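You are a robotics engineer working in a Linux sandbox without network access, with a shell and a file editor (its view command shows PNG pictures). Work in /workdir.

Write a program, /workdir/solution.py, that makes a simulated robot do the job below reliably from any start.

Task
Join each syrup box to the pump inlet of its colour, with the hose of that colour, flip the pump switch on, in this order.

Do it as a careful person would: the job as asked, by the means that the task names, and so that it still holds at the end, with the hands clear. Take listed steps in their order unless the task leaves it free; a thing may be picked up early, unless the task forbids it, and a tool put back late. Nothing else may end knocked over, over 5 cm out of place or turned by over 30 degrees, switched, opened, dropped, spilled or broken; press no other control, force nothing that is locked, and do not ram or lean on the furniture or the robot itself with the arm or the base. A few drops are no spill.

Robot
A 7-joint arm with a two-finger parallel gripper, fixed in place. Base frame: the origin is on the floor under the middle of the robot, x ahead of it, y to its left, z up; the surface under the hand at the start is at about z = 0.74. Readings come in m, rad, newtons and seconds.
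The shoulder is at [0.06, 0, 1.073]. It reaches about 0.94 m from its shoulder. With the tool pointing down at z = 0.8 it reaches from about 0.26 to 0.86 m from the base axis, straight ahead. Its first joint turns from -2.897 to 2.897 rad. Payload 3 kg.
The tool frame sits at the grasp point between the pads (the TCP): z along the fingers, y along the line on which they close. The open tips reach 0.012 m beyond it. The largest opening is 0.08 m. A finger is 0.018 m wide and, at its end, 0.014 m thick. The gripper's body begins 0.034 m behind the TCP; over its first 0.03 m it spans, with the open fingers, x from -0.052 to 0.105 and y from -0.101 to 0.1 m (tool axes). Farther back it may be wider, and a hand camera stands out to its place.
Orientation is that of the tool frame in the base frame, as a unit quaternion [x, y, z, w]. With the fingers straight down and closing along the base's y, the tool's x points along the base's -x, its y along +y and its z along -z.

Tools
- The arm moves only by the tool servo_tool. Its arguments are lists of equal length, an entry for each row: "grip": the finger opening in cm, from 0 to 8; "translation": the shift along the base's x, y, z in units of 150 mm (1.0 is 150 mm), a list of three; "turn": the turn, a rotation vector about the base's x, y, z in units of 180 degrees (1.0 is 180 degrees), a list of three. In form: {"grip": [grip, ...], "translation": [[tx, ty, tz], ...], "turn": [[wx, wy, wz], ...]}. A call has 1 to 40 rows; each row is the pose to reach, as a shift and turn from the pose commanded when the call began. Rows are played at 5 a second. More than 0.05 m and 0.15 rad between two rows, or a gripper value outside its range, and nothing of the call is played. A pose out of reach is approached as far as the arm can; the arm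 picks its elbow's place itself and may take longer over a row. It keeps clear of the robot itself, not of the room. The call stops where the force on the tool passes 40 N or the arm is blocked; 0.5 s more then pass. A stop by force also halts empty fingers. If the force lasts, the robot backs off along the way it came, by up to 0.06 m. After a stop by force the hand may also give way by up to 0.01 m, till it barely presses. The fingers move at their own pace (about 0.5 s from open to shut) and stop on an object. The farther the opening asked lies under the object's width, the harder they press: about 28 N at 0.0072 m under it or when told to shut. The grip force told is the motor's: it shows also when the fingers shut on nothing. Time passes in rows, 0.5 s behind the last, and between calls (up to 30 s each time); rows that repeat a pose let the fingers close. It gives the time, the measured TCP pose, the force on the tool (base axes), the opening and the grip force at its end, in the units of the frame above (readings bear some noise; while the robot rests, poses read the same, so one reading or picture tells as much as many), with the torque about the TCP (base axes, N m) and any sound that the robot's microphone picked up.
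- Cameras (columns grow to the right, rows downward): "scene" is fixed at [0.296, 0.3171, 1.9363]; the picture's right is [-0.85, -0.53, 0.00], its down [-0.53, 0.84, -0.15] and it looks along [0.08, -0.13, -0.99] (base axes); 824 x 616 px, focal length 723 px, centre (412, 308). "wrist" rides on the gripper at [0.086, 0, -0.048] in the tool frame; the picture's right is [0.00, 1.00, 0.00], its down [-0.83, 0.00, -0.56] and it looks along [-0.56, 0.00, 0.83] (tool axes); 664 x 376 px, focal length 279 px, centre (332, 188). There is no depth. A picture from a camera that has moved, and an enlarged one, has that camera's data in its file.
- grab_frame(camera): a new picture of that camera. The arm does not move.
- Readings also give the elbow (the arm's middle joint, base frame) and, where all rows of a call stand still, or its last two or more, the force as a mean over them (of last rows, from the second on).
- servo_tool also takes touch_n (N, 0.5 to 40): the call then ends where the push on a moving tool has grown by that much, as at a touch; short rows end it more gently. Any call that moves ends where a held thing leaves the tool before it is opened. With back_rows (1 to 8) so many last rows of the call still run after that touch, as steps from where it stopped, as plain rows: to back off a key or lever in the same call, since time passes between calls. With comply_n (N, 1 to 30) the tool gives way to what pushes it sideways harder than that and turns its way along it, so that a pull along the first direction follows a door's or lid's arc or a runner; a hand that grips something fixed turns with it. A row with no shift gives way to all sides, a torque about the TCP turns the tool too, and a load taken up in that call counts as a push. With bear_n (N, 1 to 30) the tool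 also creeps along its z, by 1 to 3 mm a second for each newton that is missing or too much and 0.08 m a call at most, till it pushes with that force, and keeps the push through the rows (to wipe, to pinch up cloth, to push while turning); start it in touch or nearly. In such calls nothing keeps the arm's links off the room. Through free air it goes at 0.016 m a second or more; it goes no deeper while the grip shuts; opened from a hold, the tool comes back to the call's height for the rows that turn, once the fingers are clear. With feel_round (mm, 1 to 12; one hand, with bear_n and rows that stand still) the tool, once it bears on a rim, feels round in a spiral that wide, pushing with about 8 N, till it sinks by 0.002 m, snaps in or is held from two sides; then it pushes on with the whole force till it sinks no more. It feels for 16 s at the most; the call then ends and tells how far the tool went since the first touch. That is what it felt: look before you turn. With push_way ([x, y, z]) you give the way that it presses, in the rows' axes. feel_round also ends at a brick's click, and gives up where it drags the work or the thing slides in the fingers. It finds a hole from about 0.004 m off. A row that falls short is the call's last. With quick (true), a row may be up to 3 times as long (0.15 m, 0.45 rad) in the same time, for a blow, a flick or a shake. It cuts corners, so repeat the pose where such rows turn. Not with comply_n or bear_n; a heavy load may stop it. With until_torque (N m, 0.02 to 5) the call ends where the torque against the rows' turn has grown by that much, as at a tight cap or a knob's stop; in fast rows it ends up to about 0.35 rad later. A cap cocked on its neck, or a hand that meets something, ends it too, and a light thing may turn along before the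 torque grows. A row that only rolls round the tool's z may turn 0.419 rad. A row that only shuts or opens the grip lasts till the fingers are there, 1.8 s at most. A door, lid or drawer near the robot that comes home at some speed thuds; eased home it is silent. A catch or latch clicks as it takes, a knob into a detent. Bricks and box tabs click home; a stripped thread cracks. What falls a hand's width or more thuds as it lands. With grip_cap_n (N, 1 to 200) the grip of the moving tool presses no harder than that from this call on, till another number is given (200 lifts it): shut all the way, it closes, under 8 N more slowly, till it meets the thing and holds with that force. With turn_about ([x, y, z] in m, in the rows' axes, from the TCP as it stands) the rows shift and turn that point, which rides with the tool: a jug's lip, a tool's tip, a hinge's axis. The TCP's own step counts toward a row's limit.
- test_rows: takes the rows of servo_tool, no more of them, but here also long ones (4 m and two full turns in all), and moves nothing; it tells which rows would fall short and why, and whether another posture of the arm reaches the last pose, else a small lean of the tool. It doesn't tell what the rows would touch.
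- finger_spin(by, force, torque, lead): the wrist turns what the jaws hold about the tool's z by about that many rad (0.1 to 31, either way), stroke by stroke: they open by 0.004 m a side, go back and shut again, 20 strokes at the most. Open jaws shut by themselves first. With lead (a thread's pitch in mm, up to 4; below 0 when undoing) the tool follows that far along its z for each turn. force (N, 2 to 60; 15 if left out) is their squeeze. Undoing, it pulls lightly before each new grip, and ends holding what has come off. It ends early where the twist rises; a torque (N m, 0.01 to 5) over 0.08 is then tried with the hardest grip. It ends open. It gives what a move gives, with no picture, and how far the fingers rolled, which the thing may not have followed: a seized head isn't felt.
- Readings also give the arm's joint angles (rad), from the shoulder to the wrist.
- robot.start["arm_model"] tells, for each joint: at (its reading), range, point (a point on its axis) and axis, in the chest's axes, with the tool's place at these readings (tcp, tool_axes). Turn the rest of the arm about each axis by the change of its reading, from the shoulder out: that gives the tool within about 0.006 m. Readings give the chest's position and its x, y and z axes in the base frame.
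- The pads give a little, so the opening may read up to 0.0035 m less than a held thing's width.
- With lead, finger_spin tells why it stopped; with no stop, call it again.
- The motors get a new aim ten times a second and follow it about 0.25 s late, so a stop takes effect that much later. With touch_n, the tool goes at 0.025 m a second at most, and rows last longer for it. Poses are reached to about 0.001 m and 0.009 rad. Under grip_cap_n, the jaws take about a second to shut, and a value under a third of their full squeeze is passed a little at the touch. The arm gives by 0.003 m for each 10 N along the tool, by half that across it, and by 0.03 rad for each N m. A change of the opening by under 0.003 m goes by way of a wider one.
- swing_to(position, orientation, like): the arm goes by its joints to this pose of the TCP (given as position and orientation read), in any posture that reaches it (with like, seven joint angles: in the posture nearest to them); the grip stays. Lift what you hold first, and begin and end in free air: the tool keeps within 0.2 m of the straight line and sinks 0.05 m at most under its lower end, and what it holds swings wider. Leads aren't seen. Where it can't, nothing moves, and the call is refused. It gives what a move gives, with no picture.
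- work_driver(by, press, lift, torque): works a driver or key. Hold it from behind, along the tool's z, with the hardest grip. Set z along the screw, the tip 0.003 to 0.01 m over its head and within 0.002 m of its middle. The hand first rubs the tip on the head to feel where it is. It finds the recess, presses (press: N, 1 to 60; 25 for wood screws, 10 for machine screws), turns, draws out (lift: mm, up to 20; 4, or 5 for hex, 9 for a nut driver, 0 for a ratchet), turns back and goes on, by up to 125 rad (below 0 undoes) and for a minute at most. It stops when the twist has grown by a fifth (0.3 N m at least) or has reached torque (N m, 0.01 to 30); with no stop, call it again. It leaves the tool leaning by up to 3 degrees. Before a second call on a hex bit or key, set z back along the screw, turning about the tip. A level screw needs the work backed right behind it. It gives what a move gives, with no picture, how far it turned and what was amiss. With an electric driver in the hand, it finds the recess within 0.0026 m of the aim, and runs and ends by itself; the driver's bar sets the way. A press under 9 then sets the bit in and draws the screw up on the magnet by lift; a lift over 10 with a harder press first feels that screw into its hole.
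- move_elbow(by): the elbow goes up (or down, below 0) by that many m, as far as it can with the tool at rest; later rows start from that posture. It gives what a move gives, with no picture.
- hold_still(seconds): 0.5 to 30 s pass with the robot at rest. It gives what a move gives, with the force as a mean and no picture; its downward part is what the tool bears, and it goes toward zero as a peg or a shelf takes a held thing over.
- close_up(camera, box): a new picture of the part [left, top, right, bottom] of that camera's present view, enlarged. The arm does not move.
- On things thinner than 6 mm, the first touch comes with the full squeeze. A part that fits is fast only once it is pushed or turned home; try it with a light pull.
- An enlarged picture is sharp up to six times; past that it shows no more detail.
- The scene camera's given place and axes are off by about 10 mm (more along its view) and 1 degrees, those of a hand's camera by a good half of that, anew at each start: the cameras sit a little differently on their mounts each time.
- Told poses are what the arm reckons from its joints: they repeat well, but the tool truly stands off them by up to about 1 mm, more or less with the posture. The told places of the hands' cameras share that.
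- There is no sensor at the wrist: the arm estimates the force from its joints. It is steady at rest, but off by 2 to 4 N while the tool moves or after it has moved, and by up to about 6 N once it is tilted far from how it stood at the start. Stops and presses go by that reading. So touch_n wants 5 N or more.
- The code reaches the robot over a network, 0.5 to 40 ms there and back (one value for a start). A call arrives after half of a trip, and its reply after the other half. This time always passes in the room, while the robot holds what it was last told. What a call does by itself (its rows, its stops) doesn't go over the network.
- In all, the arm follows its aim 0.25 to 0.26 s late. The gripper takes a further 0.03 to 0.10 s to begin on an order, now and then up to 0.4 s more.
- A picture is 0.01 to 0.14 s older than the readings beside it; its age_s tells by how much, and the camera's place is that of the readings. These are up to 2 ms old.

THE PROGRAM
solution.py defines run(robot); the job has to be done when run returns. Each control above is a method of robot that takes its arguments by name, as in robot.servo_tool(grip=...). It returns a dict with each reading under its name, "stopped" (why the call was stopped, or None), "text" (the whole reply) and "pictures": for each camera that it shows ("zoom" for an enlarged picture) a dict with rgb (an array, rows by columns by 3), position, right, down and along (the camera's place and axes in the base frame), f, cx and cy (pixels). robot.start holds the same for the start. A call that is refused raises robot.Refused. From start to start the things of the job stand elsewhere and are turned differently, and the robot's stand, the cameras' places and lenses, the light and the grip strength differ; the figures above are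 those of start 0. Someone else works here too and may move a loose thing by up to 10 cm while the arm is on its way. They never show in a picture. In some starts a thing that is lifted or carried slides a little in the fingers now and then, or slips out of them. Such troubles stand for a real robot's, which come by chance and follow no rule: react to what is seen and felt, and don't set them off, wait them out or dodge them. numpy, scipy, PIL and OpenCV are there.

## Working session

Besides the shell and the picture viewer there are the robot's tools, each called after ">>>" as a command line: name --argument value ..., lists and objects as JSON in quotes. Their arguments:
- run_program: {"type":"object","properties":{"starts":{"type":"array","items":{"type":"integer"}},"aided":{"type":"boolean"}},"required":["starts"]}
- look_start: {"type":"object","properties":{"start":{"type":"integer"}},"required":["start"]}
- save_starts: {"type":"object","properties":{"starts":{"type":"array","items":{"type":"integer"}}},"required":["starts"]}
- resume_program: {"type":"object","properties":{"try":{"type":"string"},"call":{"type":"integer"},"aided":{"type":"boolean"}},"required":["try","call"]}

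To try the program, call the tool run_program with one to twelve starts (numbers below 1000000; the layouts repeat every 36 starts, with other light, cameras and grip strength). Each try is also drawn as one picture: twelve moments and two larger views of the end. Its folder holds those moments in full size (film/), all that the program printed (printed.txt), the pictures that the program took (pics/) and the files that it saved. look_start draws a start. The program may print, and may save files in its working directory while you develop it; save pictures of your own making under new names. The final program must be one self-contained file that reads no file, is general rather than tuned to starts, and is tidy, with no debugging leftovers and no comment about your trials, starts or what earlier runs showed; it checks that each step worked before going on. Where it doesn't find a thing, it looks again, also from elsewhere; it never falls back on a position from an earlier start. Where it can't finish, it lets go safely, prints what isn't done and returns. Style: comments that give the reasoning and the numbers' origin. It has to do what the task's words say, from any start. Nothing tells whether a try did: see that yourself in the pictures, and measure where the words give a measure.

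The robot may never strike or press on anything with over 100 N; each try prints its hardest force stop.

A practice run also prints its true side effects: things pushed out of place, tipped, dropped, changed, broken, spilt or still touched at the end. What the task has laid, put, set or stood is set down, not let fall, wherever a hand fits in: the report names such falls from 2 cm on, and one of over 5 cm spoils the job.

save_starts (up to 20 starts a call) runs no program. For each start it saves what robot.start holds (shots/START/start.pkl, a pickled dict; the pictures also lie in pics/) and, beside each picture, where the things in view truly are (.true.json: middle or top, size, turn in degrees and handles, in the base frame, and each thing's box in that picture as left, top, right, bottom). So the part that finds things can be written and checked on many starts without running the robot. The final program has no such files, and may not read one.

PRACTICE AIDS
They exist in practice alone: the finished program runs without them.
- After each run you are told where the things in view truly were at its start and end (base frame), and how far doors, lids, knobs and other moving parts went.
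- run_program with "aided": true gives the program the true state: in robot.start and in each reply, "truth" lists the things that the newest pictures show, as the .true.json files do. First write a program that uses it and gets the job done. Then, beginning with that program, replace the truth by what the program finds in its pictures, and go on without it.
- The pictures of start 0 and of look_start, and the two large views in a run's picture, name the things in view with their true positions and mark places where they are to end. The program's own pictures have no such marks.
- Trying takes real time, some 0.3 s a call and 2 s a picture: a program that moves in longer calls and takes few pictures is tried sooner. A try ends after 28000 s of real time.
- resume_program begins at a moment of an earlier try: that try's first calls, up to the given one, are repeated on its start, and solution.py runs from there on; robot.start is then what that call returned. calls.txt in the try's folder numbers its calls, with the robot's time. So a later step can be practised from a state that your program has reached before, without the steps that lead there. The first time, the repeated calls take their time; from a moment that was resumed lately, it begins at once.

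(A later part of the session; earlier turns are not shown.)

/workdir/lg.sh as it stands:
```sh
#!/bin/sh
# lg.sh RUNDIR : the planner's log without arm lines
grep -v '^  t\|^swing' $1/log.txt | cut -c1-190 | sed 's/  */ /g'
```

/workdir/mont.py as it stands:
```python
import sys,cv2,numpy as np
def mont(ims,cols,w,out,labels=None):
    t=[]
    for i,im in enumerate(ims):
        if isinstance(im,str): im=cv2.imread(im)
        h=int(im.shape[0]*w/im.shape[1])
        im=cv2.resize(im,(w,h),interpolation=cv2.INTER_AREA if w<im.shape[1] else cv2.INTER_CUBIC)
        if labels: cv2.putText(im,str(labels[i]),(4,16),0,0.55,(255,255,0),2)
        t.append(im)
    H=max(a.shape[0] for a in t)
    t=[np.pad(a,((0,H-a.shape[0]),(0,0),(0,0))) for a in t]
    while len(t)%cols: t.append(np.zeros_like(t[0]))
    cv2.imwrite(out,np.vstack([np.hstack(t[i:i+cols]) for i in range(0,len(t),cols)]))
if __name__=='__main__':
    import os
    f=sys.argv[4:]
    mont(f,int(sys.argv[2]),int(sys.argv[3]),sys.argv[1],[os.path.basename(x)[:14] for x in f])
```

>>> run_program --starts '[33,0]'

```text
start 33: the program ran to its end; ended at 556 s after 451 calls; force stops 0; side effects: sy orange hose a on the floor; picture: runs/017_start33/film.png
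truly, at the start (base frame, m): brown hose middle [0.333, 0.517, 0.744]; brown hose plug middle [0.337, 0.695, 0.748], turned 3.0 degrees; brown hose plug middle [0.33, 0.339, 0.748], turned 178.0 degrees; orange hose middle [0.455, 0.056, 0.744]; orange hose plug middle [0.468, 0.234, 0.748], turned -3.0 degrees; orange hose plug middle [0.448, -0.122, 0.748], turned 177.0 degrees; red hose middle [0.356, 0.535, 0.748]; red hose plug middle [0.353, 0.714, 0.748], turned 176.0 degrees; red hose plug middle [0.369, 0.355, 0.748], turned 6.0 degrees; green hose middle [0.369, -0.02, 0.744]; green hose plug middle [0.372, 0.158, 0.748], turned 0.0 degrees; green hose plug middle [0.372, -0.198, 0.748], turned 180.0 degrees; blue hose middle [0.426, 0.444, 0.744]; blue hose plug middle [0.43, 0.624, 0.748], turned -2.0 degrees; blue hose plug middle [0.43, 0.266, 0.748], turned -180.0 degrees; yellow hose middle [0.334, 0.044, 0.746]
truly, at the end (base frame, m): brown hose middle [0.348, 0.21, 0.748]; brown hose plug middle [0.262, 0.141, 0.625], turned 146.0 degrees; brown hose plug middle [0.511, 0.27, 0.785], turned -89.0 degrees; orange hose middle [0.262, 0.25, 0.014]; orange hose plug middle [0.165, 0.269, 0.009], turned -79.0 degrees; orange hose plug middle [0.19, 0.146, 0.055], turned -32.0 degrees; red hose middle [0.43, 0.477, 0.79]; red hose plug middle [0.493, 0.617, 0.785], turned 107.0 degrees; red hose plug middle [0.512, 0.351, 0.785], turned 88.0 degrees; green hose middle [0.342, 0.184, 0.746]; green hose plug middle [0.513, 0.15, 0.785], turned -91.0 degrees; green hose plug middle [0.218, 0.216, 0.634], turned 50.0 degrees; blue hose middle [0.333, 0.401, 0.735]; blue hose plug middle [0.506, 0.416, 0.784], turned -87.0 degrees; blue hose plug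 middle [0.231, 0.402, 0.605], turned 104.0 degrees; yellow hose middle [0.334, 0.211, 0.735]
6 ['snap', 'snap', 'snap', 'snap', 'thud, thud', 'snap', 'pop', 'snap', 'snap', 'thud']

start 0: the program crashed; ended at 144 s after 123 calls; force stops 1, the hardest at 50 N; side effects: sy lemon is still touched; picture: runs/017_start0/film.png
truly, at the start (base frame, m): brown hose middle [0.321, 0.387, 0.744]; brown hose plug middle [0.315, 0.565, 0.748], turned 3.0 degrees; brown hose plug middle [0.335, 0.21, 0.748], turned -177.0 degrees; orange hose middle [0.447, -0.117, 0.744]; orange hose plug middle [0.45, 0.062, 0.748], turned 0.0 degrees; orange hose plug middle [0.452, -0.294, 0.748], turned -180.0 degrees; red hose middle [0.448, 0.296, 0.751]; red hose plug middle [0.413, 0.471, 0.749], turned 15.0 degrees; red hose plug middle [0.49, 0.123, 0.748], turned -170.0 degrees; green hose middle [0.331, -0.053, 0.744]; green hose plug middle [0.342, 0.125, 0.748], turned -2.0 degrees; green hose plug middle [0.328, -0.231, 0.748], turned 178.0 degrees; blue hose middle [0.444, 0.422, 0.744]; blue hose plug middle [0.436, 0.6, 0.748], turned 4.0 degrees; blue hose plug middle [0.459, 0.245, 0.748], turned -176.0 degrees; yellow hose middle [0.41, -0.13, 0.744]
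truly, at the end (base frame, m): brown hose middle [0.337, 0.179, 0.744]; brown hose plug middle [0.208, 0.185, 0.631], turned 106.0 degrees; brown hose plug middle [0.513, 0.17, 0.785], turned -90.0 degrees; orange hose middle [0.447, -0.117, 0.744]; orange hose plug middle [0.45, 0.062, 0.748], turned 0.0 degrees; orange hose plug middle [0.452, -0.294, 0.748], turned -180.0 degrees; red hose middle [0.448, 0.296, 0.751]; red hose plug middle [0.413, 0.471, 0.749], turned 15.0 degrees; red hose plug middle [0.49, 0.123, 0.748], turned -170.0 degrees; green hose middle [0.339, 0.027, 0.746]; green hose plug middle [0.512, 0.05, 0.785], turned -90.0 degrees; green hose plug middle [0.214, -0.001, 0.634], turned 78.0 degrees; blue hose middle [0.444, 0.422, 0.744]; blue hose plug middle [0.436, 0.6, 0.748], turned 4.0 degrees; blue hose plug middle [0.459, 0.245, 0.748], turned -176.0 degrees; yellow hose middle [0.374, 0.054, 0.756]
Traceback (most recent call last):
  File "solution.py", line 1181, in run
    job.work(side, fewest)
    ~~~~~~~~^^^^^^^^^^^^^^
  File "solution.py", line 1113, in work
    table = survey(self.eyes, self.station, side)
  File "solution.py", line 717, in survey
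    eyes.go_near(pose)
    ~~~~~~~~~~~~^^^^^^
  File "solution.py", line 638, in go_near
    self.go(pose)
    ~~~~~~~^^^^^^
  File "solution.py", line 626, in go
    return arm.swing(pose, then)
           ~~~~~~~~~^^^^^^^^^^^^
  File "solution.py", line 338, in swing
    self.swing_once(pose_of(*self.joints.forward(like)[:2], pose[3]), like=like.tolist())
    ~~~~~~~~~~~~~~~^^^^^^^^^^^^^^^^^^^^^^^^^^^^^^^^^^^^^^^^^^^^^^^^^^^^^^^^^^^^^^^^^^^^^^
  File "solution.py", line 350, in swing_once
    raise Trouble("a swing was stopped")
<run_path>.Trouble: a swing was stopped
```

```bash
cd /workdir && ./lg.sh runs/017_start33 | grep -v '^box\|^pick?' | head -120; ls runs/017_start33/m*.png | tr '\n' ' '
```

```text
cal 23 [3.5 2.5 4.1] [ 0.29 -0.15 -0.44] [0.52529161 0.25031066 0.00379177] 0.15899613060847262 [170. 158. 141.]
push 1 19.627233524717465 0.021822265267355846
edge -0.23899999999999993
MAP m000
JOIN ('brown', 'inlet')
fit brown [0.3306 0.3415 0.7486] [-91.5 -4. ] agree 40.0
aim ('brown', 'inlet') 41 [ 0. -0.2 0.5] 42
SEATED ('brown', 'inlet')
MAP m004
JOIN ('red', 'inlet')
fit red [0.3674 0.3577 0.7494] [-83.4 1.8] agree 39.5
aim ('red', 'inlet') 33 [ 0.1 -0.2 0.5] 35
SEATED ('red', 'inlet')
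MAP m008
MAP m009
JOIN ('yellow', 'inlet')
fit yellow [0.3554 0.2248 0.7485] [97.5 -2.2] agree 44.0
aim ('yellow', 'inlet') 49 [-0.5 0. 0.6] 50
SEATED ('yellow', 'inlet')
MAP m013
JOIN ('green', 'inlet')
fit green [0.371 0.1633 0.748 ] [85.6 -2.2] agree 43.5
aim ('green', 'inlet') 44 [-0.4 -0.5 0.7] 39
SEATED ('green', 'inlet')
MAP m017
shift? ('orange', 'box') seen cost 2.0 (0.2) plug [ -78. -372.] -89 to [-149. -372.] turn -11 grip [ -78. -319.] [43. 25.]
shift? ('orange', 'inlet') seen cost 3.0 (0.9) plug [-60. -18.] 88 to [-189. 202.] turn 14 grip [ -90. -166.] [35. 0.]
SHIFT ('orange', 'inlet')
MAP m018
MAP m019
shift? ('blue', 'box') seen cost 1.8 (0.2) plug [-94. 376.] 89 to [-159. 376.] turn 10 grip [-100. 339.] [68. 25.]
shift? ('blue', 'inlet') seen cost 2.6 (0.7) plug [-96. 15.] -85 to [-189. -105.] turn -11 grip [-112. 159.] [-32. 0.]
SHIFT ('blue', 'inlet')
MAP m020
JOIN ('blue', 'box')
fit blue [0.3958 0.4952 0.7491] [82.6 -2.8] agree 41.5
aim ('blue', 'box') 50 [ 1. 0.3 -0. ] 43
SEATED ('blue', 'box')
MAP m024
shift? ('red', 'box') GUESS cost 5.1 (2.1) plug [-373. 48.] -171 to [-179. -132.] turn 82 grip [-223. 90.] [22. 0.]
shift? ('brown', 'box') GUESS cost 5.7 (1.6) plug [-364. 20.] -180 to [-179. 260.] turn -77 grip [-121. 29.] [17. 0.]
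shift? ('blue', 'inlet') GUESS cost 4.7 (2.1) plug [-151. -75.] -112 to [-179. -115.] turn 13 grip [-157. 45.] [103. 0.]
SHIFT ('blue', 'inlet')
MAP m025
shift? ('red', 'box') GUESS cost 8.2 (0.6) plug [-48. 361.] 90 to [-149. 341.] turn 8 grip [-95. 77.] [-15. 0.]
shift? ('brown', 'box') GUESS cost 5.8 (1.7) plug [-374. -6.] -175 to [-149. -246.] turn 80 grip [-121. 32.] [8. 0.]
SHIFT ('brown', 'box')
MAP m026
shown ('brown', 'inlet') [np.False_, np.False_]
shift? ('brown', 'box') seen cost 2.4 (0.9) plug [-32. 79.] 34 to [-129. 299.] turn 61 grip [-65. 57.] [14. 0.]
shift? ('brown', 'inlet') GUESS cost 4.9 (1.1) plug [-335. -41.] -157 to [-159. -201.] turn 59 grip [-83. 56.] [1. 0.]
SHIFT ('brown', 'box')
MAP m027
shift? ('brown', 'box') GUESS cost 4.8 (1.2) plug [-437. 342.] 148 to [-179. 442.] turn -55 grip [-223. 206.] [-38. 0.]
shift? ('brown', 'inlet') seen cost 1.2 (0.1) plug [-167. 176.] -37 to [-79. 256.] turn 42 grip [-223. 206.] [-38. 0.]
SHIFT ('brown', 'inlet')
MAP m028
JOIN ('brown', 'inlet')
fit brown [0.4284 0.4874 0.7502] [ 3.2 -5.4] agree 29.5
aim ('brown', 'inlet') 37 [-0.1 -0.1 0.8] 33
SEATED ('brown', 'inlet')
MAP m032
JOIN ('red', 'box')
fit red [0.3508 0.6042 0.7481] [86.6 -2.4] agree 36.5
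aim ('red', 'box') 60 [ 1.7 -0.2 -0.1] 62
SEATED ('red', 'box')
MAP m036
shift? ('brown', 'box') GUESS cost 4.0 (1.2) plug [-369. 72.] 171 to [-179. 272.] turn -54 grip [-225. 19.] [-51. 0.]
shift? ('blue', 'inlet') GUESS cost 4.1 (1.7) plug [-352. 59.] -160 to [-179. -121.] turn 61 grip [-224. 146.] [44. 0.]
SHIFT ('blue', 'inlet')
MAP m037
shift? ('brown', 'box') GUESS cost 5.2 (1.7) plug [-371. 29.] 178 to [-189. 229.] turn -55 grip [-238. 11.] [-42. 0.]
shift? ('blue', 'inlet') GUESS cost 3.8 (1.4) plug [-321. -5.] -147 to [-189. -125.] turn 47 grip [-219. 115.] [78. 0.]
SHIFT ('blue', 'inlet')
MAP m038
shift? ('brown', 'box') GUESS cost 4.4 (1.5) plug [-372. 47.] 175 to [-179. 287.] turn -74 grip [-224. 11.] [112. 0.]
SHIFT ('brown', 'box')
MAP m039
MAP m040
MAP m041
knob 1503 [0.0115 0.036 ] 0.016000000000000056
knob 1555 [0.011 0.0355] -0.015999999999999973
runs/017_start33/m000.png runs/017_start33/m004.png runs/017_start33/m008.png runs/017_start33/m009.png runs/017_start33/m013.png runs/017_start33/m017.png runs/017_start33/m018.png runs/017_start33/m019.png runs/017_start33/m020.png runs/017_start33/m024.png runs/017_start33/m025.png runs/017_start33/m026.png runs/017_start33/m027.png runs/017_start33/m028.png runs/017_start33/m032.png runs/017_start33/m036.png runs/017_start33/m037.png runs/017_start33/m038.png runs/017_start33/m039.png runs/017_start33/m040.png runs/017_start33/m041.png 
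```

View /workdir/runs/017_start33/film.png

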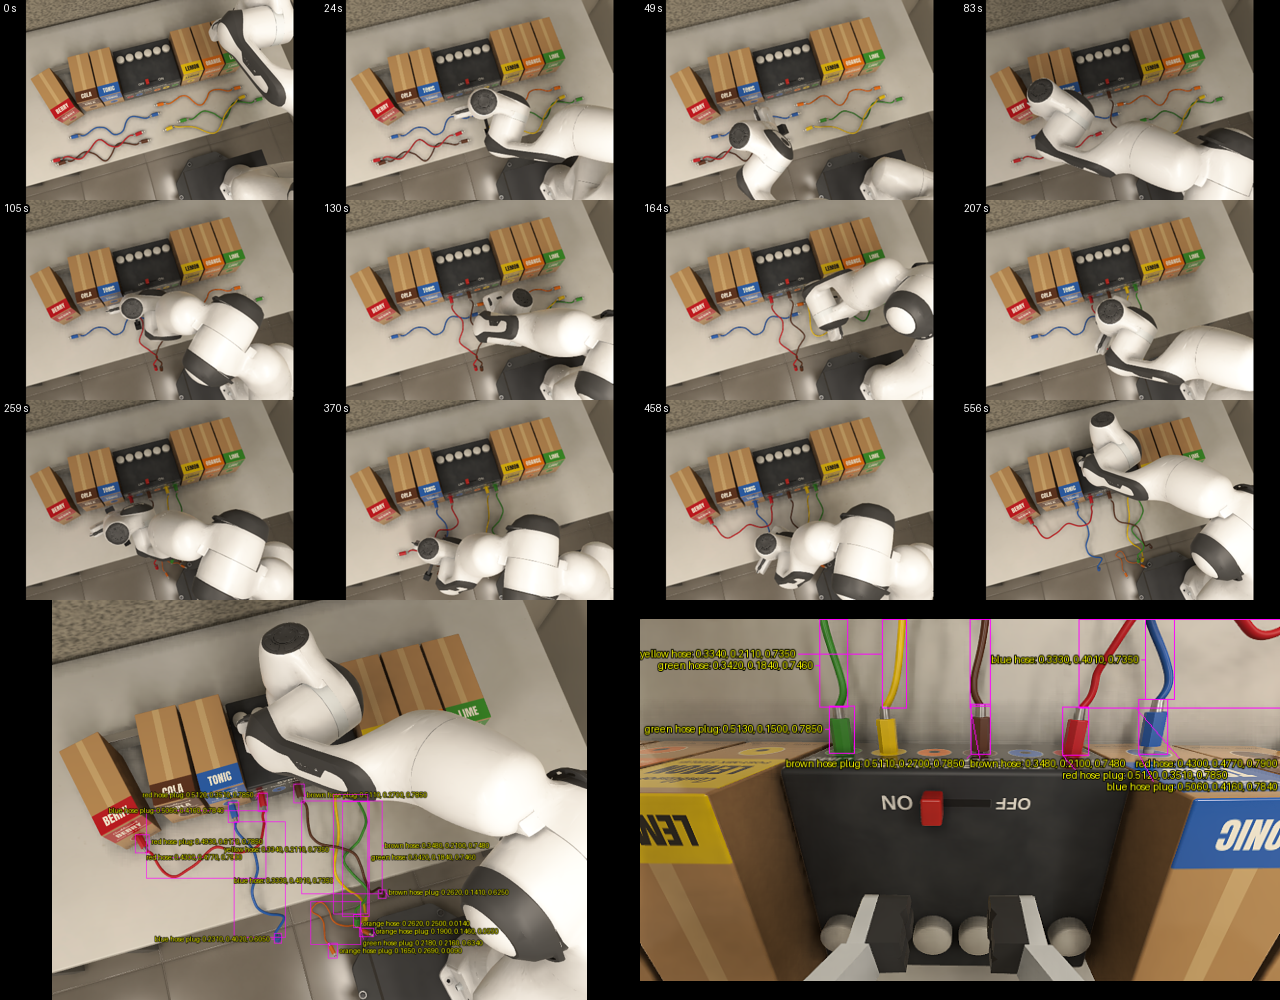

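```bash
cd /workdir && cat > ms.sh <<'EOF'
#!/bin/sh
# ms.sh RUNDIR n n n : the real halves of these maps
d=$1; shift
python3 - "$d" "$@" <<'PY'
import sys,cv2,glob,os
from mont import mont
d=sys.argv[1]; fs=[f'{d}/m{int(n):03d}.png' for n in sys.argv[2:]] or sorted(glob.glob(d+'/m*.png'))
mont([cv2.imread(f)[:,:780] for f in fs],3,520,'tmp/m.png',[os.path.basename(f)[:4] for f in fs])
PY
EOF
chmod +x ms.sh; ./ms.sh runs/017_start33
```

```text
(no output)
```

View /workdir/tmp/m.png

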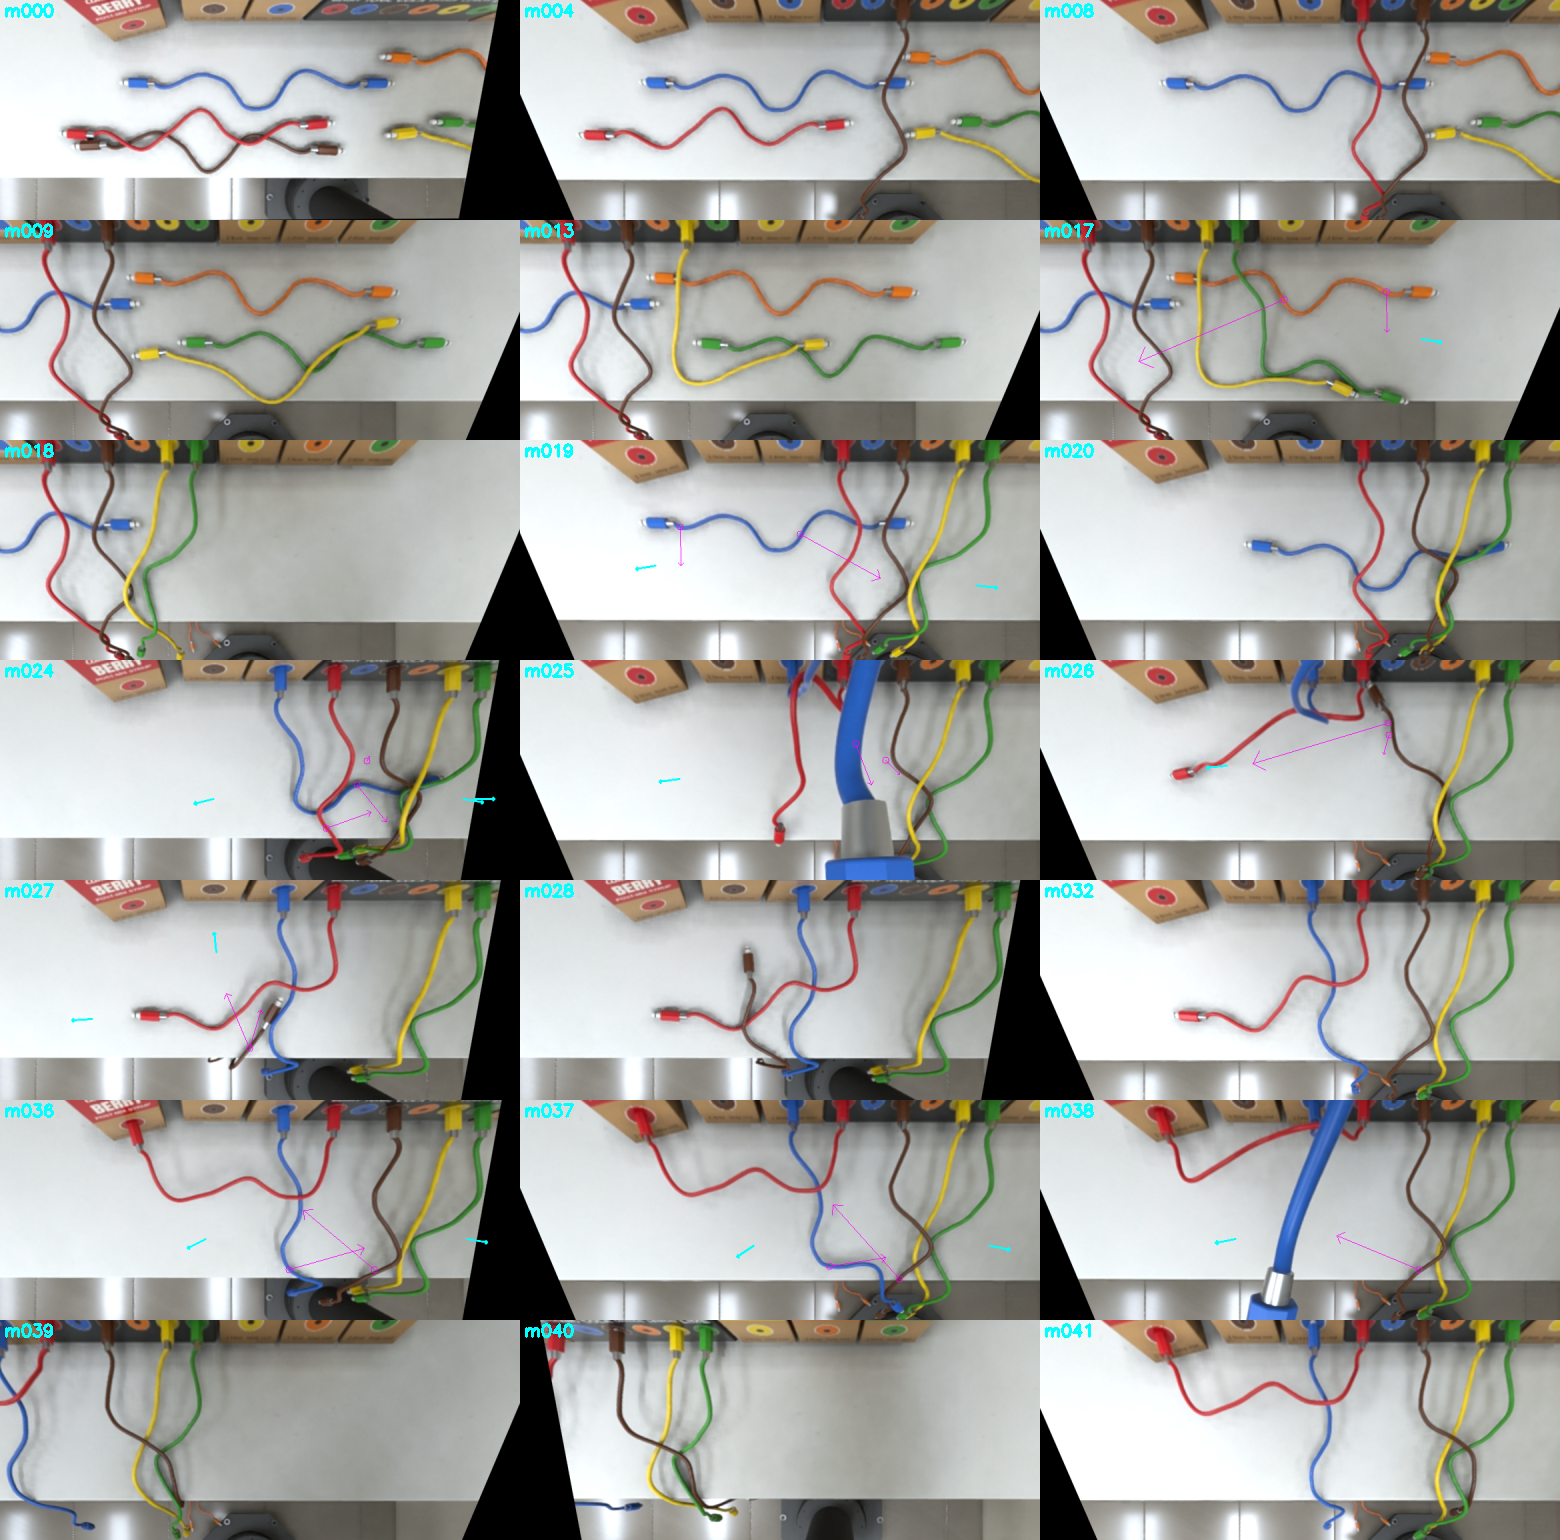

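```bash
cd /workdir && awk '/MAP m024/,/MAP m025/' runs/017_start33/log.txt | grep -v 'shift?' | cut -c1-175; awk '/MAP m037/,/MAP m038/' runs/017_start33/log.txt | grep -v 'shift?'| cut -c1-175; python3 - <<'EOF'
import pickle,cv2
from mont import mont
ims=[]
for n in (25,38):
    P=pickle.load(open(f'/workdir/runs/017_start33/d{n:03d}_map.pkl','rb'))[0]
    ims+=[p['rgb'][...,::-1] for p in P]
mont(ims,2,664,'/workdir/tmp/m.png')
EOF
```

```text
MAP m024
SHIFT ('blue', 'inlet')
swing 1.2 [ 0.8 -0.1 -0.   2.6 -0.   0.7 -1. ] margin 0.40
  t279.8 [0.3614, 0.3423, 0.9851] [52.2, -6.0, 1.0] F [-0.3, -1.3, 1.4] w 0.0255 q [0.8, -0.1, 0.1, 2.4, 0.0, 0.9, -0.1]   
  t281.9 [0.3673, 0.2945, 0.9399] [103.2, 0.0, 0.2] F [0.6, -0.5, 2.6] w 0.0255 q [0.8, -0.1, -0.0, 2.6, -0.0, 0.7, -1.0]   
  t283.2 [0.3675, 0.2942, 0.8128] [103.1, -0.1, 0.1] F [2.5, -0.9, 2.0] w 0.0255 q [0.8, 0.2, -0.0, 2.6, 0.0, 0.3, -1.0]   
  t284.1 [0.3681, 0.2949, 0.7725] [103.1, -0.1, 0.1] F [0.0, 0.0, 2.5] w 0.0255 q [0.8, 0.3, -0.0, 2.6, 0.0, 0.2, -1.0]   
  t286.0 [0.3677, 0.2948, 0.7533] [103.1, -0.1, 0.1] F [0.7, -0.8, 3.5] w 0.0255 q [0.8, 0.4, -0.0, 2.6, 0.0, 0.1, -1.0]   
  t286.9 [0.3676, 0.2948, 0.7533] [103.1, -0.1, 0.1] F [0.4, -0.8, 3.3] w 0.0052 q [0.8, 0.4, -0.0, 2.6, 0.0, 0.1, -1.0]   
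  t288.3 [0.3669, 0.2942, 0.8023] [103.1, -0.1, 0.1] F [0.7, -2.3, 1.7] w 0.0052 q [0.8, 0.2, 0.0, 2.6, -0.0, 0.3, -1.0]   
swing 0.7 [ 0.8  0.1 -0.   2.8  0.   0.2 -1.2] margin 0.19
  t289.4 [0.3123, 0.2494, 0.8034] [116.2, 0.2, -0.1] F [2.1, 2.0, 2.7] w 0.0052 q [0.7, 0.1, 0.1, 2.8, -0.0, 0.2, -1.2]   
  t290.3 [0.3129, 0.2501, 0.7743] [116.2, 0.2, -0.1] F [1.7, -1.7, 1.4] w 0.0052 q [0.7, 0.3, 0.0, 2.8, -0.1, 0.1, -1.2]   
  t292.2 [0.3132, 0.2499, 0.7541] [116.2, 0.2, -0.0] F [2.7, -0.4, 3.8] w 0.0052 q [0.7, 0.3, 0.0, 2.8, -0.1, 0.0, -1.2]   
  t293.1 [0.3132, 0.25, 0.754] [116.2, 0.2, -0.0] F [2.2, -0.9, 2.4] w 0.0263 q [0.7, 0.3, 0.0, 2.8, -0.1, 0.0, -1.2]   
  t294.1 [0.3125, 0.2489, 0.7836] [116.2, 0.2, -0.0] F [0.3, 0.4, 1.5] w 0.0263 q [0.7, 0.2, 0.0, 2.8, -0.1, 0.1, -1.2]   
  t295.5 [0.3131, 0.2501, 0.9384] [116.2, 0.0, 0.4] F [4.5, 2.0, -3.1] w 0.027 q [0.7, -0.4, 0.0, 2.8, 0.0, 0.7, -1.3]   
swing 1.4 [ 0.9 -0.  -0.   2.2  0.2  1.1  0.8] margin 0.82
  t297.7 [0.3339, 0.3202, 0.9848] [58.4, -6.1, 1.1] F [1.7, -1.7, 0.7] w 0.0263 q [0.8, -0.2, 0.1, 2.5, 0.0, 0.9, -0.2]   
  t299.7 [0.3551, 0.3902, 1.0291] [0.2, -13.1, 0.1] F [1.7, -0.1, -0.5] w 0.0259 q [0.7, -0.0, 0.2, 2.2, 0.2, 1.1, 0.8]   
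swing 0.6 [0.8 0.6 0.  1.4 0.3 1.5 0.8] margin 0.96
  t301.9 [0.4441, 0.5299, 1.0299] [0.2, -25.0, 0.0] F [-0.2, -1.3, 2.2] w 0.0263 q [0.8, 0.6, 0.1, 1.4, 0.3, 1.5, 0.8]   
MAP m025
MAP m037
SHIFT ('blue', 'inlet')
swing 0.8 [ 1.  -0.1 -0.   2.6 -0.   0.7 -0.4] margin 0.45
  t480.9 [0.3059, 0.3643, 0.9398] [78.7, 0.1, 0.1] F [1.2, -1.7, 3.6] w 0.0263 q [0.9, -0.1, 0.1, 2.6, 0.0, 0.7, -0.4]   
  t482.4 [0.3053, 0.3643, 0.813] [78.6, 0.1, 0.1] F [-1.7, -0.7, 3.3] w 0.0263 q [1.0, 0.2, -0.0, 2.6, 0.0, 0.3, -0.4]   
  t483.3 [0.3049, 0.3646, 0.7731] [78.6, 0.1, 0.1] F [-0.5, -2.3, 2.5] w 0.0263 q [1.0, 0.4, -0.0, 2.6, 0.0, 0.2, -0.4]   
  t485.2 [0.305, 0.3649, 0.753] [78.6, 0.1, 0.1] F [-1.4, -3.5, 2.3] w 0.0263 q [1.0, 0.4, -0.0, 2.5, 0.0, 0.2, -0.4]   
  t486.1 [0.305, 0.3649, 0.7531] [78.6, 0.1, 0.1] F [-1.3, -3.7, 1.9] w 0.0052 q [1.0, 0.4, -0.0, 2.5, 0.0, 0.2, -0.4]   
  t487.5 [0.3051, 0.3645, 0.8034] [78.6, 0.1, 0.1] F [0.5, -0.6, 1.8] w 0.0052 q [1.0, 0.3, -0.0, 2.6, 0.0, 0.3, -0.4]   
swing 1.8 [ 0.7  0.2  0.1  2.8 -0.1  0.2 -1.3] margin 0.27
  t488.8 [0.3134, 0.3231, 0.8032] [101.8, 0.3, -0.0] F [3.9, 1.5, 1.2] w 0.0052 q [0.8, 0.2, 0.1, 2.7, -0.0, 0.2, -0.8]   
  t490.2 [0.3238, 0.2853, 0.8045] [124.8, 0.1, -0.6] F [15.7, 10.5, 0.5] w 0.0056 q [0.7, 0.2, 0.1, 2.8, -0.1, 0.2, -1.3]   
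  t491.1 [0.3243, 0.2845, 0.7768] [124.8, 0.1, -0.7] F [14.1, 7.0, 4.1] w 0.0056 q [0.7, 0.3, 0.1, 2.7, -0.2, 0.1, -1.2]   
  t493.0 [0.3246, 0.2856, 0.7578] [124.8, 0.2, -0.8] F [13.6, 7.3, 5.7] w 0.0056 q [0.7, 0.4, 0.0, 2.7, -0.2, 0.1, -1.2]   
  t495.4 [0.3301, 0.289, 0.761] [123.6, 0.4, -1.5] F [-0.7, -2.5, 1.7] w 0.0263 q [0.7, 0.4, 0.0, 2.7, -0.2, 0.1, -1.2]   
  t496.3 [0.3182, 0.2805, 0.7835] [125.2, -0.3, -0.0] F [0.1, 0.3, -1.5] w 0.0263 q [0.7, 0.3, 0.1, 2.7, -0.2, 0.1, -1.2]   
  t498.2 [0.3185, 0.2813, 0.9396] [125.5, -0.2, 0.0] F [3.6, 0.6, -0.2] w 0.0263 q [0.6, -0.3, 0.2, 2.8, 0.1, 0.7, -1.4]   
swing 1.5 [ 0.9 -0.  -0.   2.2  0.2  1.1  0.8] margin 0.82
  t500.5 [0.3368, 0.3355, 0.9841] [63.2, -5.8, 1.3] F [0.9, 0.7, -0.8] w 0.0259 q [0.7, -0.2, 0.2, 2.5, 0.0, 0.9, -0.2]   
  t502.6 [0.3557, 0.3899, 1.0282] [0.1, -13.3, 0.1] F [2.7, 0.6, -4.2] w 0.0259 q [0.7, -0.0, 0.2, 2.2, 0.2, 1.1, 0.8]   
swing 0.6 [0.8 0.6 0.  1.4 0.3 1.5 0.8] margin 0.96
  t505.5 [0.4441, 0.5297, 1.0297] [-0.0, -25.0, 0.1] F [-0.4, -2.3, 3.0] w 0.0263 q [0.8, 0.6, 0.1, 1.4, 0.3, 1.5, 0.8]   
MAP m038
```

View /workdir/tmp/m.png

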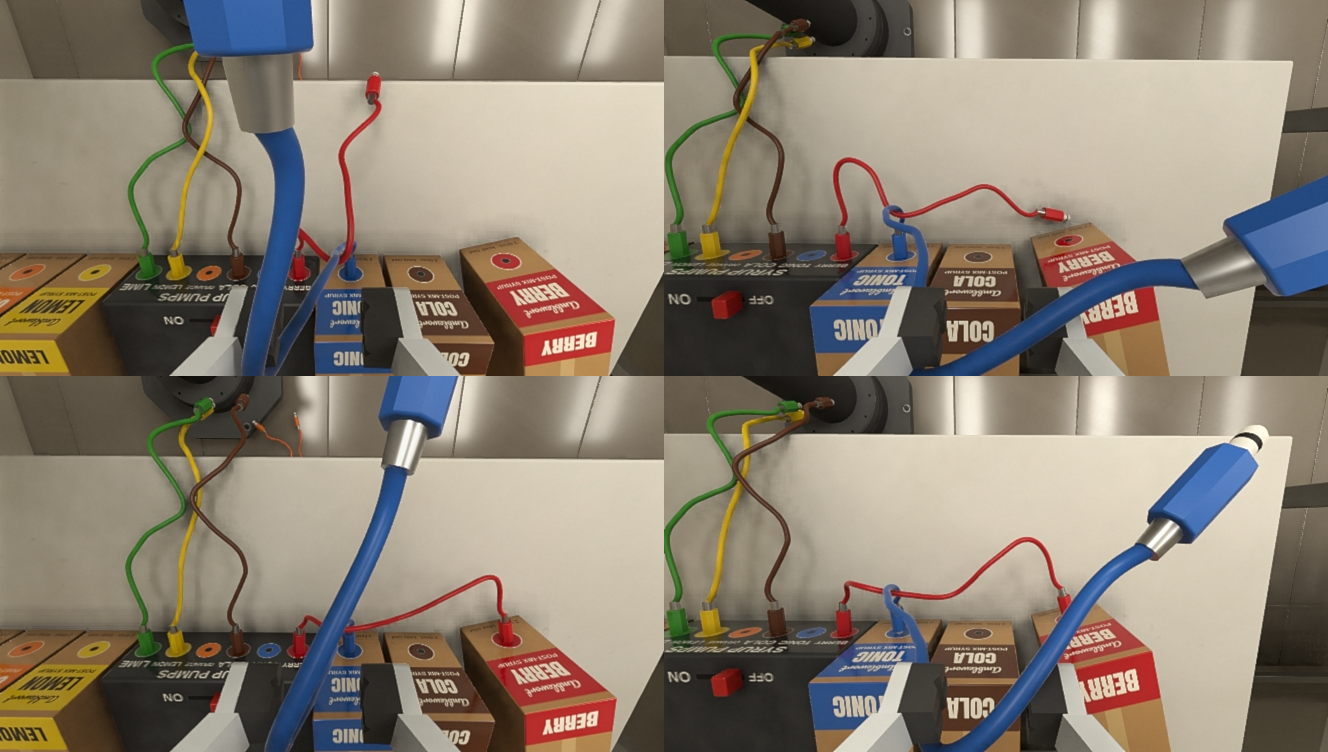

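```bash
cd /workdir && tail -32 runs/017_start0/log.txt | cut -c1-215; grep -c snap runs/017_start33/log.txt; ls runs/017_start33/*stuck* runs/017_start0/*stuck*; cat e9.py | cut -c1-200 | head -20; python3 mont.py tmp/m.png 2 700 runs/017_start0/film/11* runs/017_start0/$(ls runs/017_start0 | grep '^m0' | tail -1)
```

```text
  t109.3 [0.4112, -0.2965, 0.9399] [-87.5, 29.1, -0.2] F [1.4, 1.2, -0.1] w 0.026 q [-0.3, -0.1, -0.3, 2.6, -1.0, 0.5, 1.8]   
  t110.2 [0.4112, -0.2963, 0.8706] [-87.5, 29.0, 0.2] F [0.5, -0.8, -0.8] w 0.026 q [-0.4, 0.1, -0.4, 2.6, -1.3, 0.3, 2.0]   
  t111.7 [0.4113, -0.2966, 0.8015] [-87.7, 29.0, 0.2] F [1.3, -0.2, -0.5] w 0.026 q [0.3, 0.6, -1.0, 2.6, -1.1, -0.1, 2.1]   
fit yellow [ 0.4108 -0.3054  0.7477] [-91.1  -0.7] agree 38.0
  t112.8 [0.4108, -0.2923, 0.7757] [-91.1, 28.3, -0.1] F [1.9, 0.6, 0.4] w 0.026 q [0.3, 0.7, -1.0, 2.6, -0.9, -0.1, 2.0]   
  t114.7 [0.4111, -0.2921, 0.7561] [-91.1, 28.4, 0.0] F [0.4, 0.5, 0.2] w 0.026 q [0.3, 0.7, -0.9, 2.6, -0.6, -0.2, 1.8]   
  t115.7 [0.4111, -0.2921, 0.7561] [-91.1, 28.4, 0.0] F [0.3, 0.8, 0.2] w 0.0147 q [0.3, 0.7, -0.9, 2.6, -0.6, -0.2, 1.8]   
  t117.4 [0.4108, -0.2923, 0.835] [-91.1, 28.4, 0.0] F [0.7, -0.5, -0.3] w 0.0147 q [0.5, 0.5, -1.1, 2.7, -0.6, 0.0, 1.7]   
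swing 8.3 [ 0.9  0.2 -0.8  2.6  2.6  0.1 -2.4] margin 0.26
  t118.8 [0.4057, -0.2623, 0.8359] [-81.7, 26.6, -1.1] F [1.1, -0.8, -0.4] w 0.0147 q [0.6, 0.5, -1.1, 2.8, -0.2, -0.1, 1.2]   
  t120.1 [0.4095, -0.2321, 0.8375] [-72.4, 24.6, -2.7] F [1.4, -1.7, 0.4] w 0.0147 q [0.7, 0.4, -1.1, 2.8, 0.2, -0.1, 0.8]   
  t121.5 [0.4136, -0.2023, 0.8383] [-62.7, 24.7, -3.3] F [1.2, -0.5, 0.3] w 0.0147 q [0.8, 0.4, -0.9, 2.8, 0.7, -0.1, 0.3]   
  t122.7 [0.4278, -0.1717, 0.8398] [-52.6, 23.6, -4.1] F [1.7, -0.2, -1.4] w 0.0147 q [0.8, 0.3, -0.8, 2.8, 0.9, -0.1, -0.1]   
  t124.0 [0.4325, -0.1422, 0.8404] [-42.1, 20.8, -4.1] F [1.8, 0.8, 0.2] w 0.0147 q [0.8, 0.3, -0.8, 2.7, 1.3, -0.1, -0.5]   
  t125.5 [0.4364, -0.1119, 0.8417] [-31.5, 20.3, -1.9] F [2.2, -1.7, 0.2] w 0.0147 q [0.9, 0.3, -0.8, 2.7, 1.7, -0.0, -1.1]   
  t126.9 [0.4407, -0.0822, 0.8429] [-20.4, 22.0, 0.7] F [3.3, -0.6, -0.2] w 0.0147 q [1.0, 0.3, -0.9, 2.6, 2.0, 0.0, -1.5]   
  t128.2 [0.4451, -0.0511, 0.8441] [-10.1, 25.3, 1.3] F [1.2, 0.0, 0.0] w 0.0147 q [1.0, 0.2, -0.9, 2.6, 2.3, 0.1, -2.0]   
  t129.5 [0.4482, -0.0213, 0.8454] [-0.6, 29.1, -0.1] F [2.9, -0.2, -0.2] w 0.0147 q [1.0, 0.2, -0.9, 2.6, 2.6, 0.1, -2.4]   
aim ('yellow', 'box') 60 [ 1.7  0.7 -0.5] 47
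  t131.7 [0.4806, -0.0214, 0.7926] [-0.6, 29.0, -0.1] F [2.4, -0.5, 0.5] w 0.0147 q [0.8, 0.4, -0.7, 2.5, 2.5, 0.3, -2.2]   
  t133.7 [0.4905, -0.021, 0.7926] [-0.8, 28.9, -0.2] F [-3.8, 0.4, -0.7] w 0.0147 q [0.8, 0.5, -0.7, 2.5, 2.5, 0.3, -2.2]   
  t134.4 [0.4918, -0.0212, 0.7924] [-0.6, 28.8, -0.2] F [-6.2, 1.3, -1.3] w 0.0147 q [0.8, 0.5, -0.7, 2.5, 2.5, 0.2, -2.2]   
  t135.1 [0.4925, -0.0212, 0.7927] [-0.6, 28.6, -0.2] F [-9.5, 1.2, -1.2] w 0.0147 q [0.8, 0.5, -0.7, 2.5, 2.5, 0.2, -2.2]   
  t135.9 [0.4951, -0.0215, 0.7928] [-0.5, 28.7, -0.2] F [-8.0, 1.7, -0.3] w 0.0147 q [0.8, 0.5, -0.7, 2.5, 2.5, 0.2, -2.2]   
  t136.7 [0.4967, -0.0215, 0.7928] [-0.5, 28.8, -0.1] F [-8.9, 1.3, 1.1] w 0.0147 q [0.8, 0.5, -0.7, 2.5, 2.5, 0.2, -2.2]  snap 
  t137.4 [0.4967, -0.0215, 0.7928] [-0.5, 28.8, -0.2] F [0.7, 0.5, -0.1] w 0.0147 q [0.8, 0.5, -0.7, 2.5, 2.5, 0.2, -2.2]   
  t138.3 [0.4967, -0.0216, 0.7928] [-0.5, 28.8, -0.2] F [0.8, 0.4, 0.3] w 0.0228 q [0.8, 0.5, -0.7, 2.5, 2.5, 0.2, -2.2]   
  t139.6 [0.4887, -0.021, 0.8328] [-0.5, 28.8, -0.2] F [1.6, -0.4, 0.2] w 0.0228 q [0.8, 0.3, -0.7, 2.5, 2.4, 0.1, -2.2]   
SEATED ('yellow', 'box')
  t141.7 [0.4886, -0.0208, 0.9398] [-0.5, 28.7, -0.2] F [1.5, 0.1, -0.5] w 0.0258 q [2.1, 0.4, -1.9, 2.7, 1.5, 0.3, -1.2]   
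swing 1.6 [-0.3 -0.1  0.   2.3 -0.1  1.4 -0.2] margin 0.76
  t143.7 [0.5064, -0.0034, 0.8924] [19.0, 14.8, 2.7] F [-11.9, 1.4, 7.2] w 0.0246 q [1.6, 0.1, -1.5, 2.7, 0.8, 0.3, -1.0] the force on the tool passed its limit at 50 N (the readings are from after  
7
MODEL={'arm_model': {'at': [-0.04154, -0.28972, -0.02793, 2.21552, -0.00855, 1.21597, -0.0658], 'range': [[-2.86234, 2.86234], [-1.72788, 1.72788], [-2.86234, 2.86234], [0.10472, 3.03687], [-2.86234, 

def run(robot):
    robot.start.update(MODEL)
    arm=Arm(robot); J=arm.joints; rad=np.radians
    np.set_printoptions(precision=2,suppress=True)
    def sw(q,name,like=True):
        p,R,_=J.forward(np.array(q))
        try:
            t=arm.reply['t']
            r=robot.swing_to(position=p.tolist(),orientation=Rotation.from_matrix(R).as_quat().tolist(),**(dict(like=list(q)) if like else {}))
            arm.reply=r; print(name,np.array(q),'->',np.array(r['joint angles']),'dt %.1f'%(r['t']-t),r['stopped'])
        except robot.Refused as e: print(name,np.array(q),'refused',e)
    q0=arm.angles
    g=pose_at([0.333,0.337,0.94],rad(-88),rad(20))
    q1,m=J.posture([g],q0); print(q1,m)
    for f in (0.25,0.5,0.75,1): sw(q0+(q1-q0)*f,'lin%.2f'%f)
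    q2,m=J.solve(g,np.array([2.2,1.0,-1.4,2.3,0.9,1.4,1.8]),np.ones(7)); print(q2,m)
    sw(q2,'unflipped')
    sw(q2,'free',False)ls: cannot access 'runs/017_start33/*stuck*': No such file or directory
ls: cannot access 'runs/017_start0/*stuck*': No such file or directory
```

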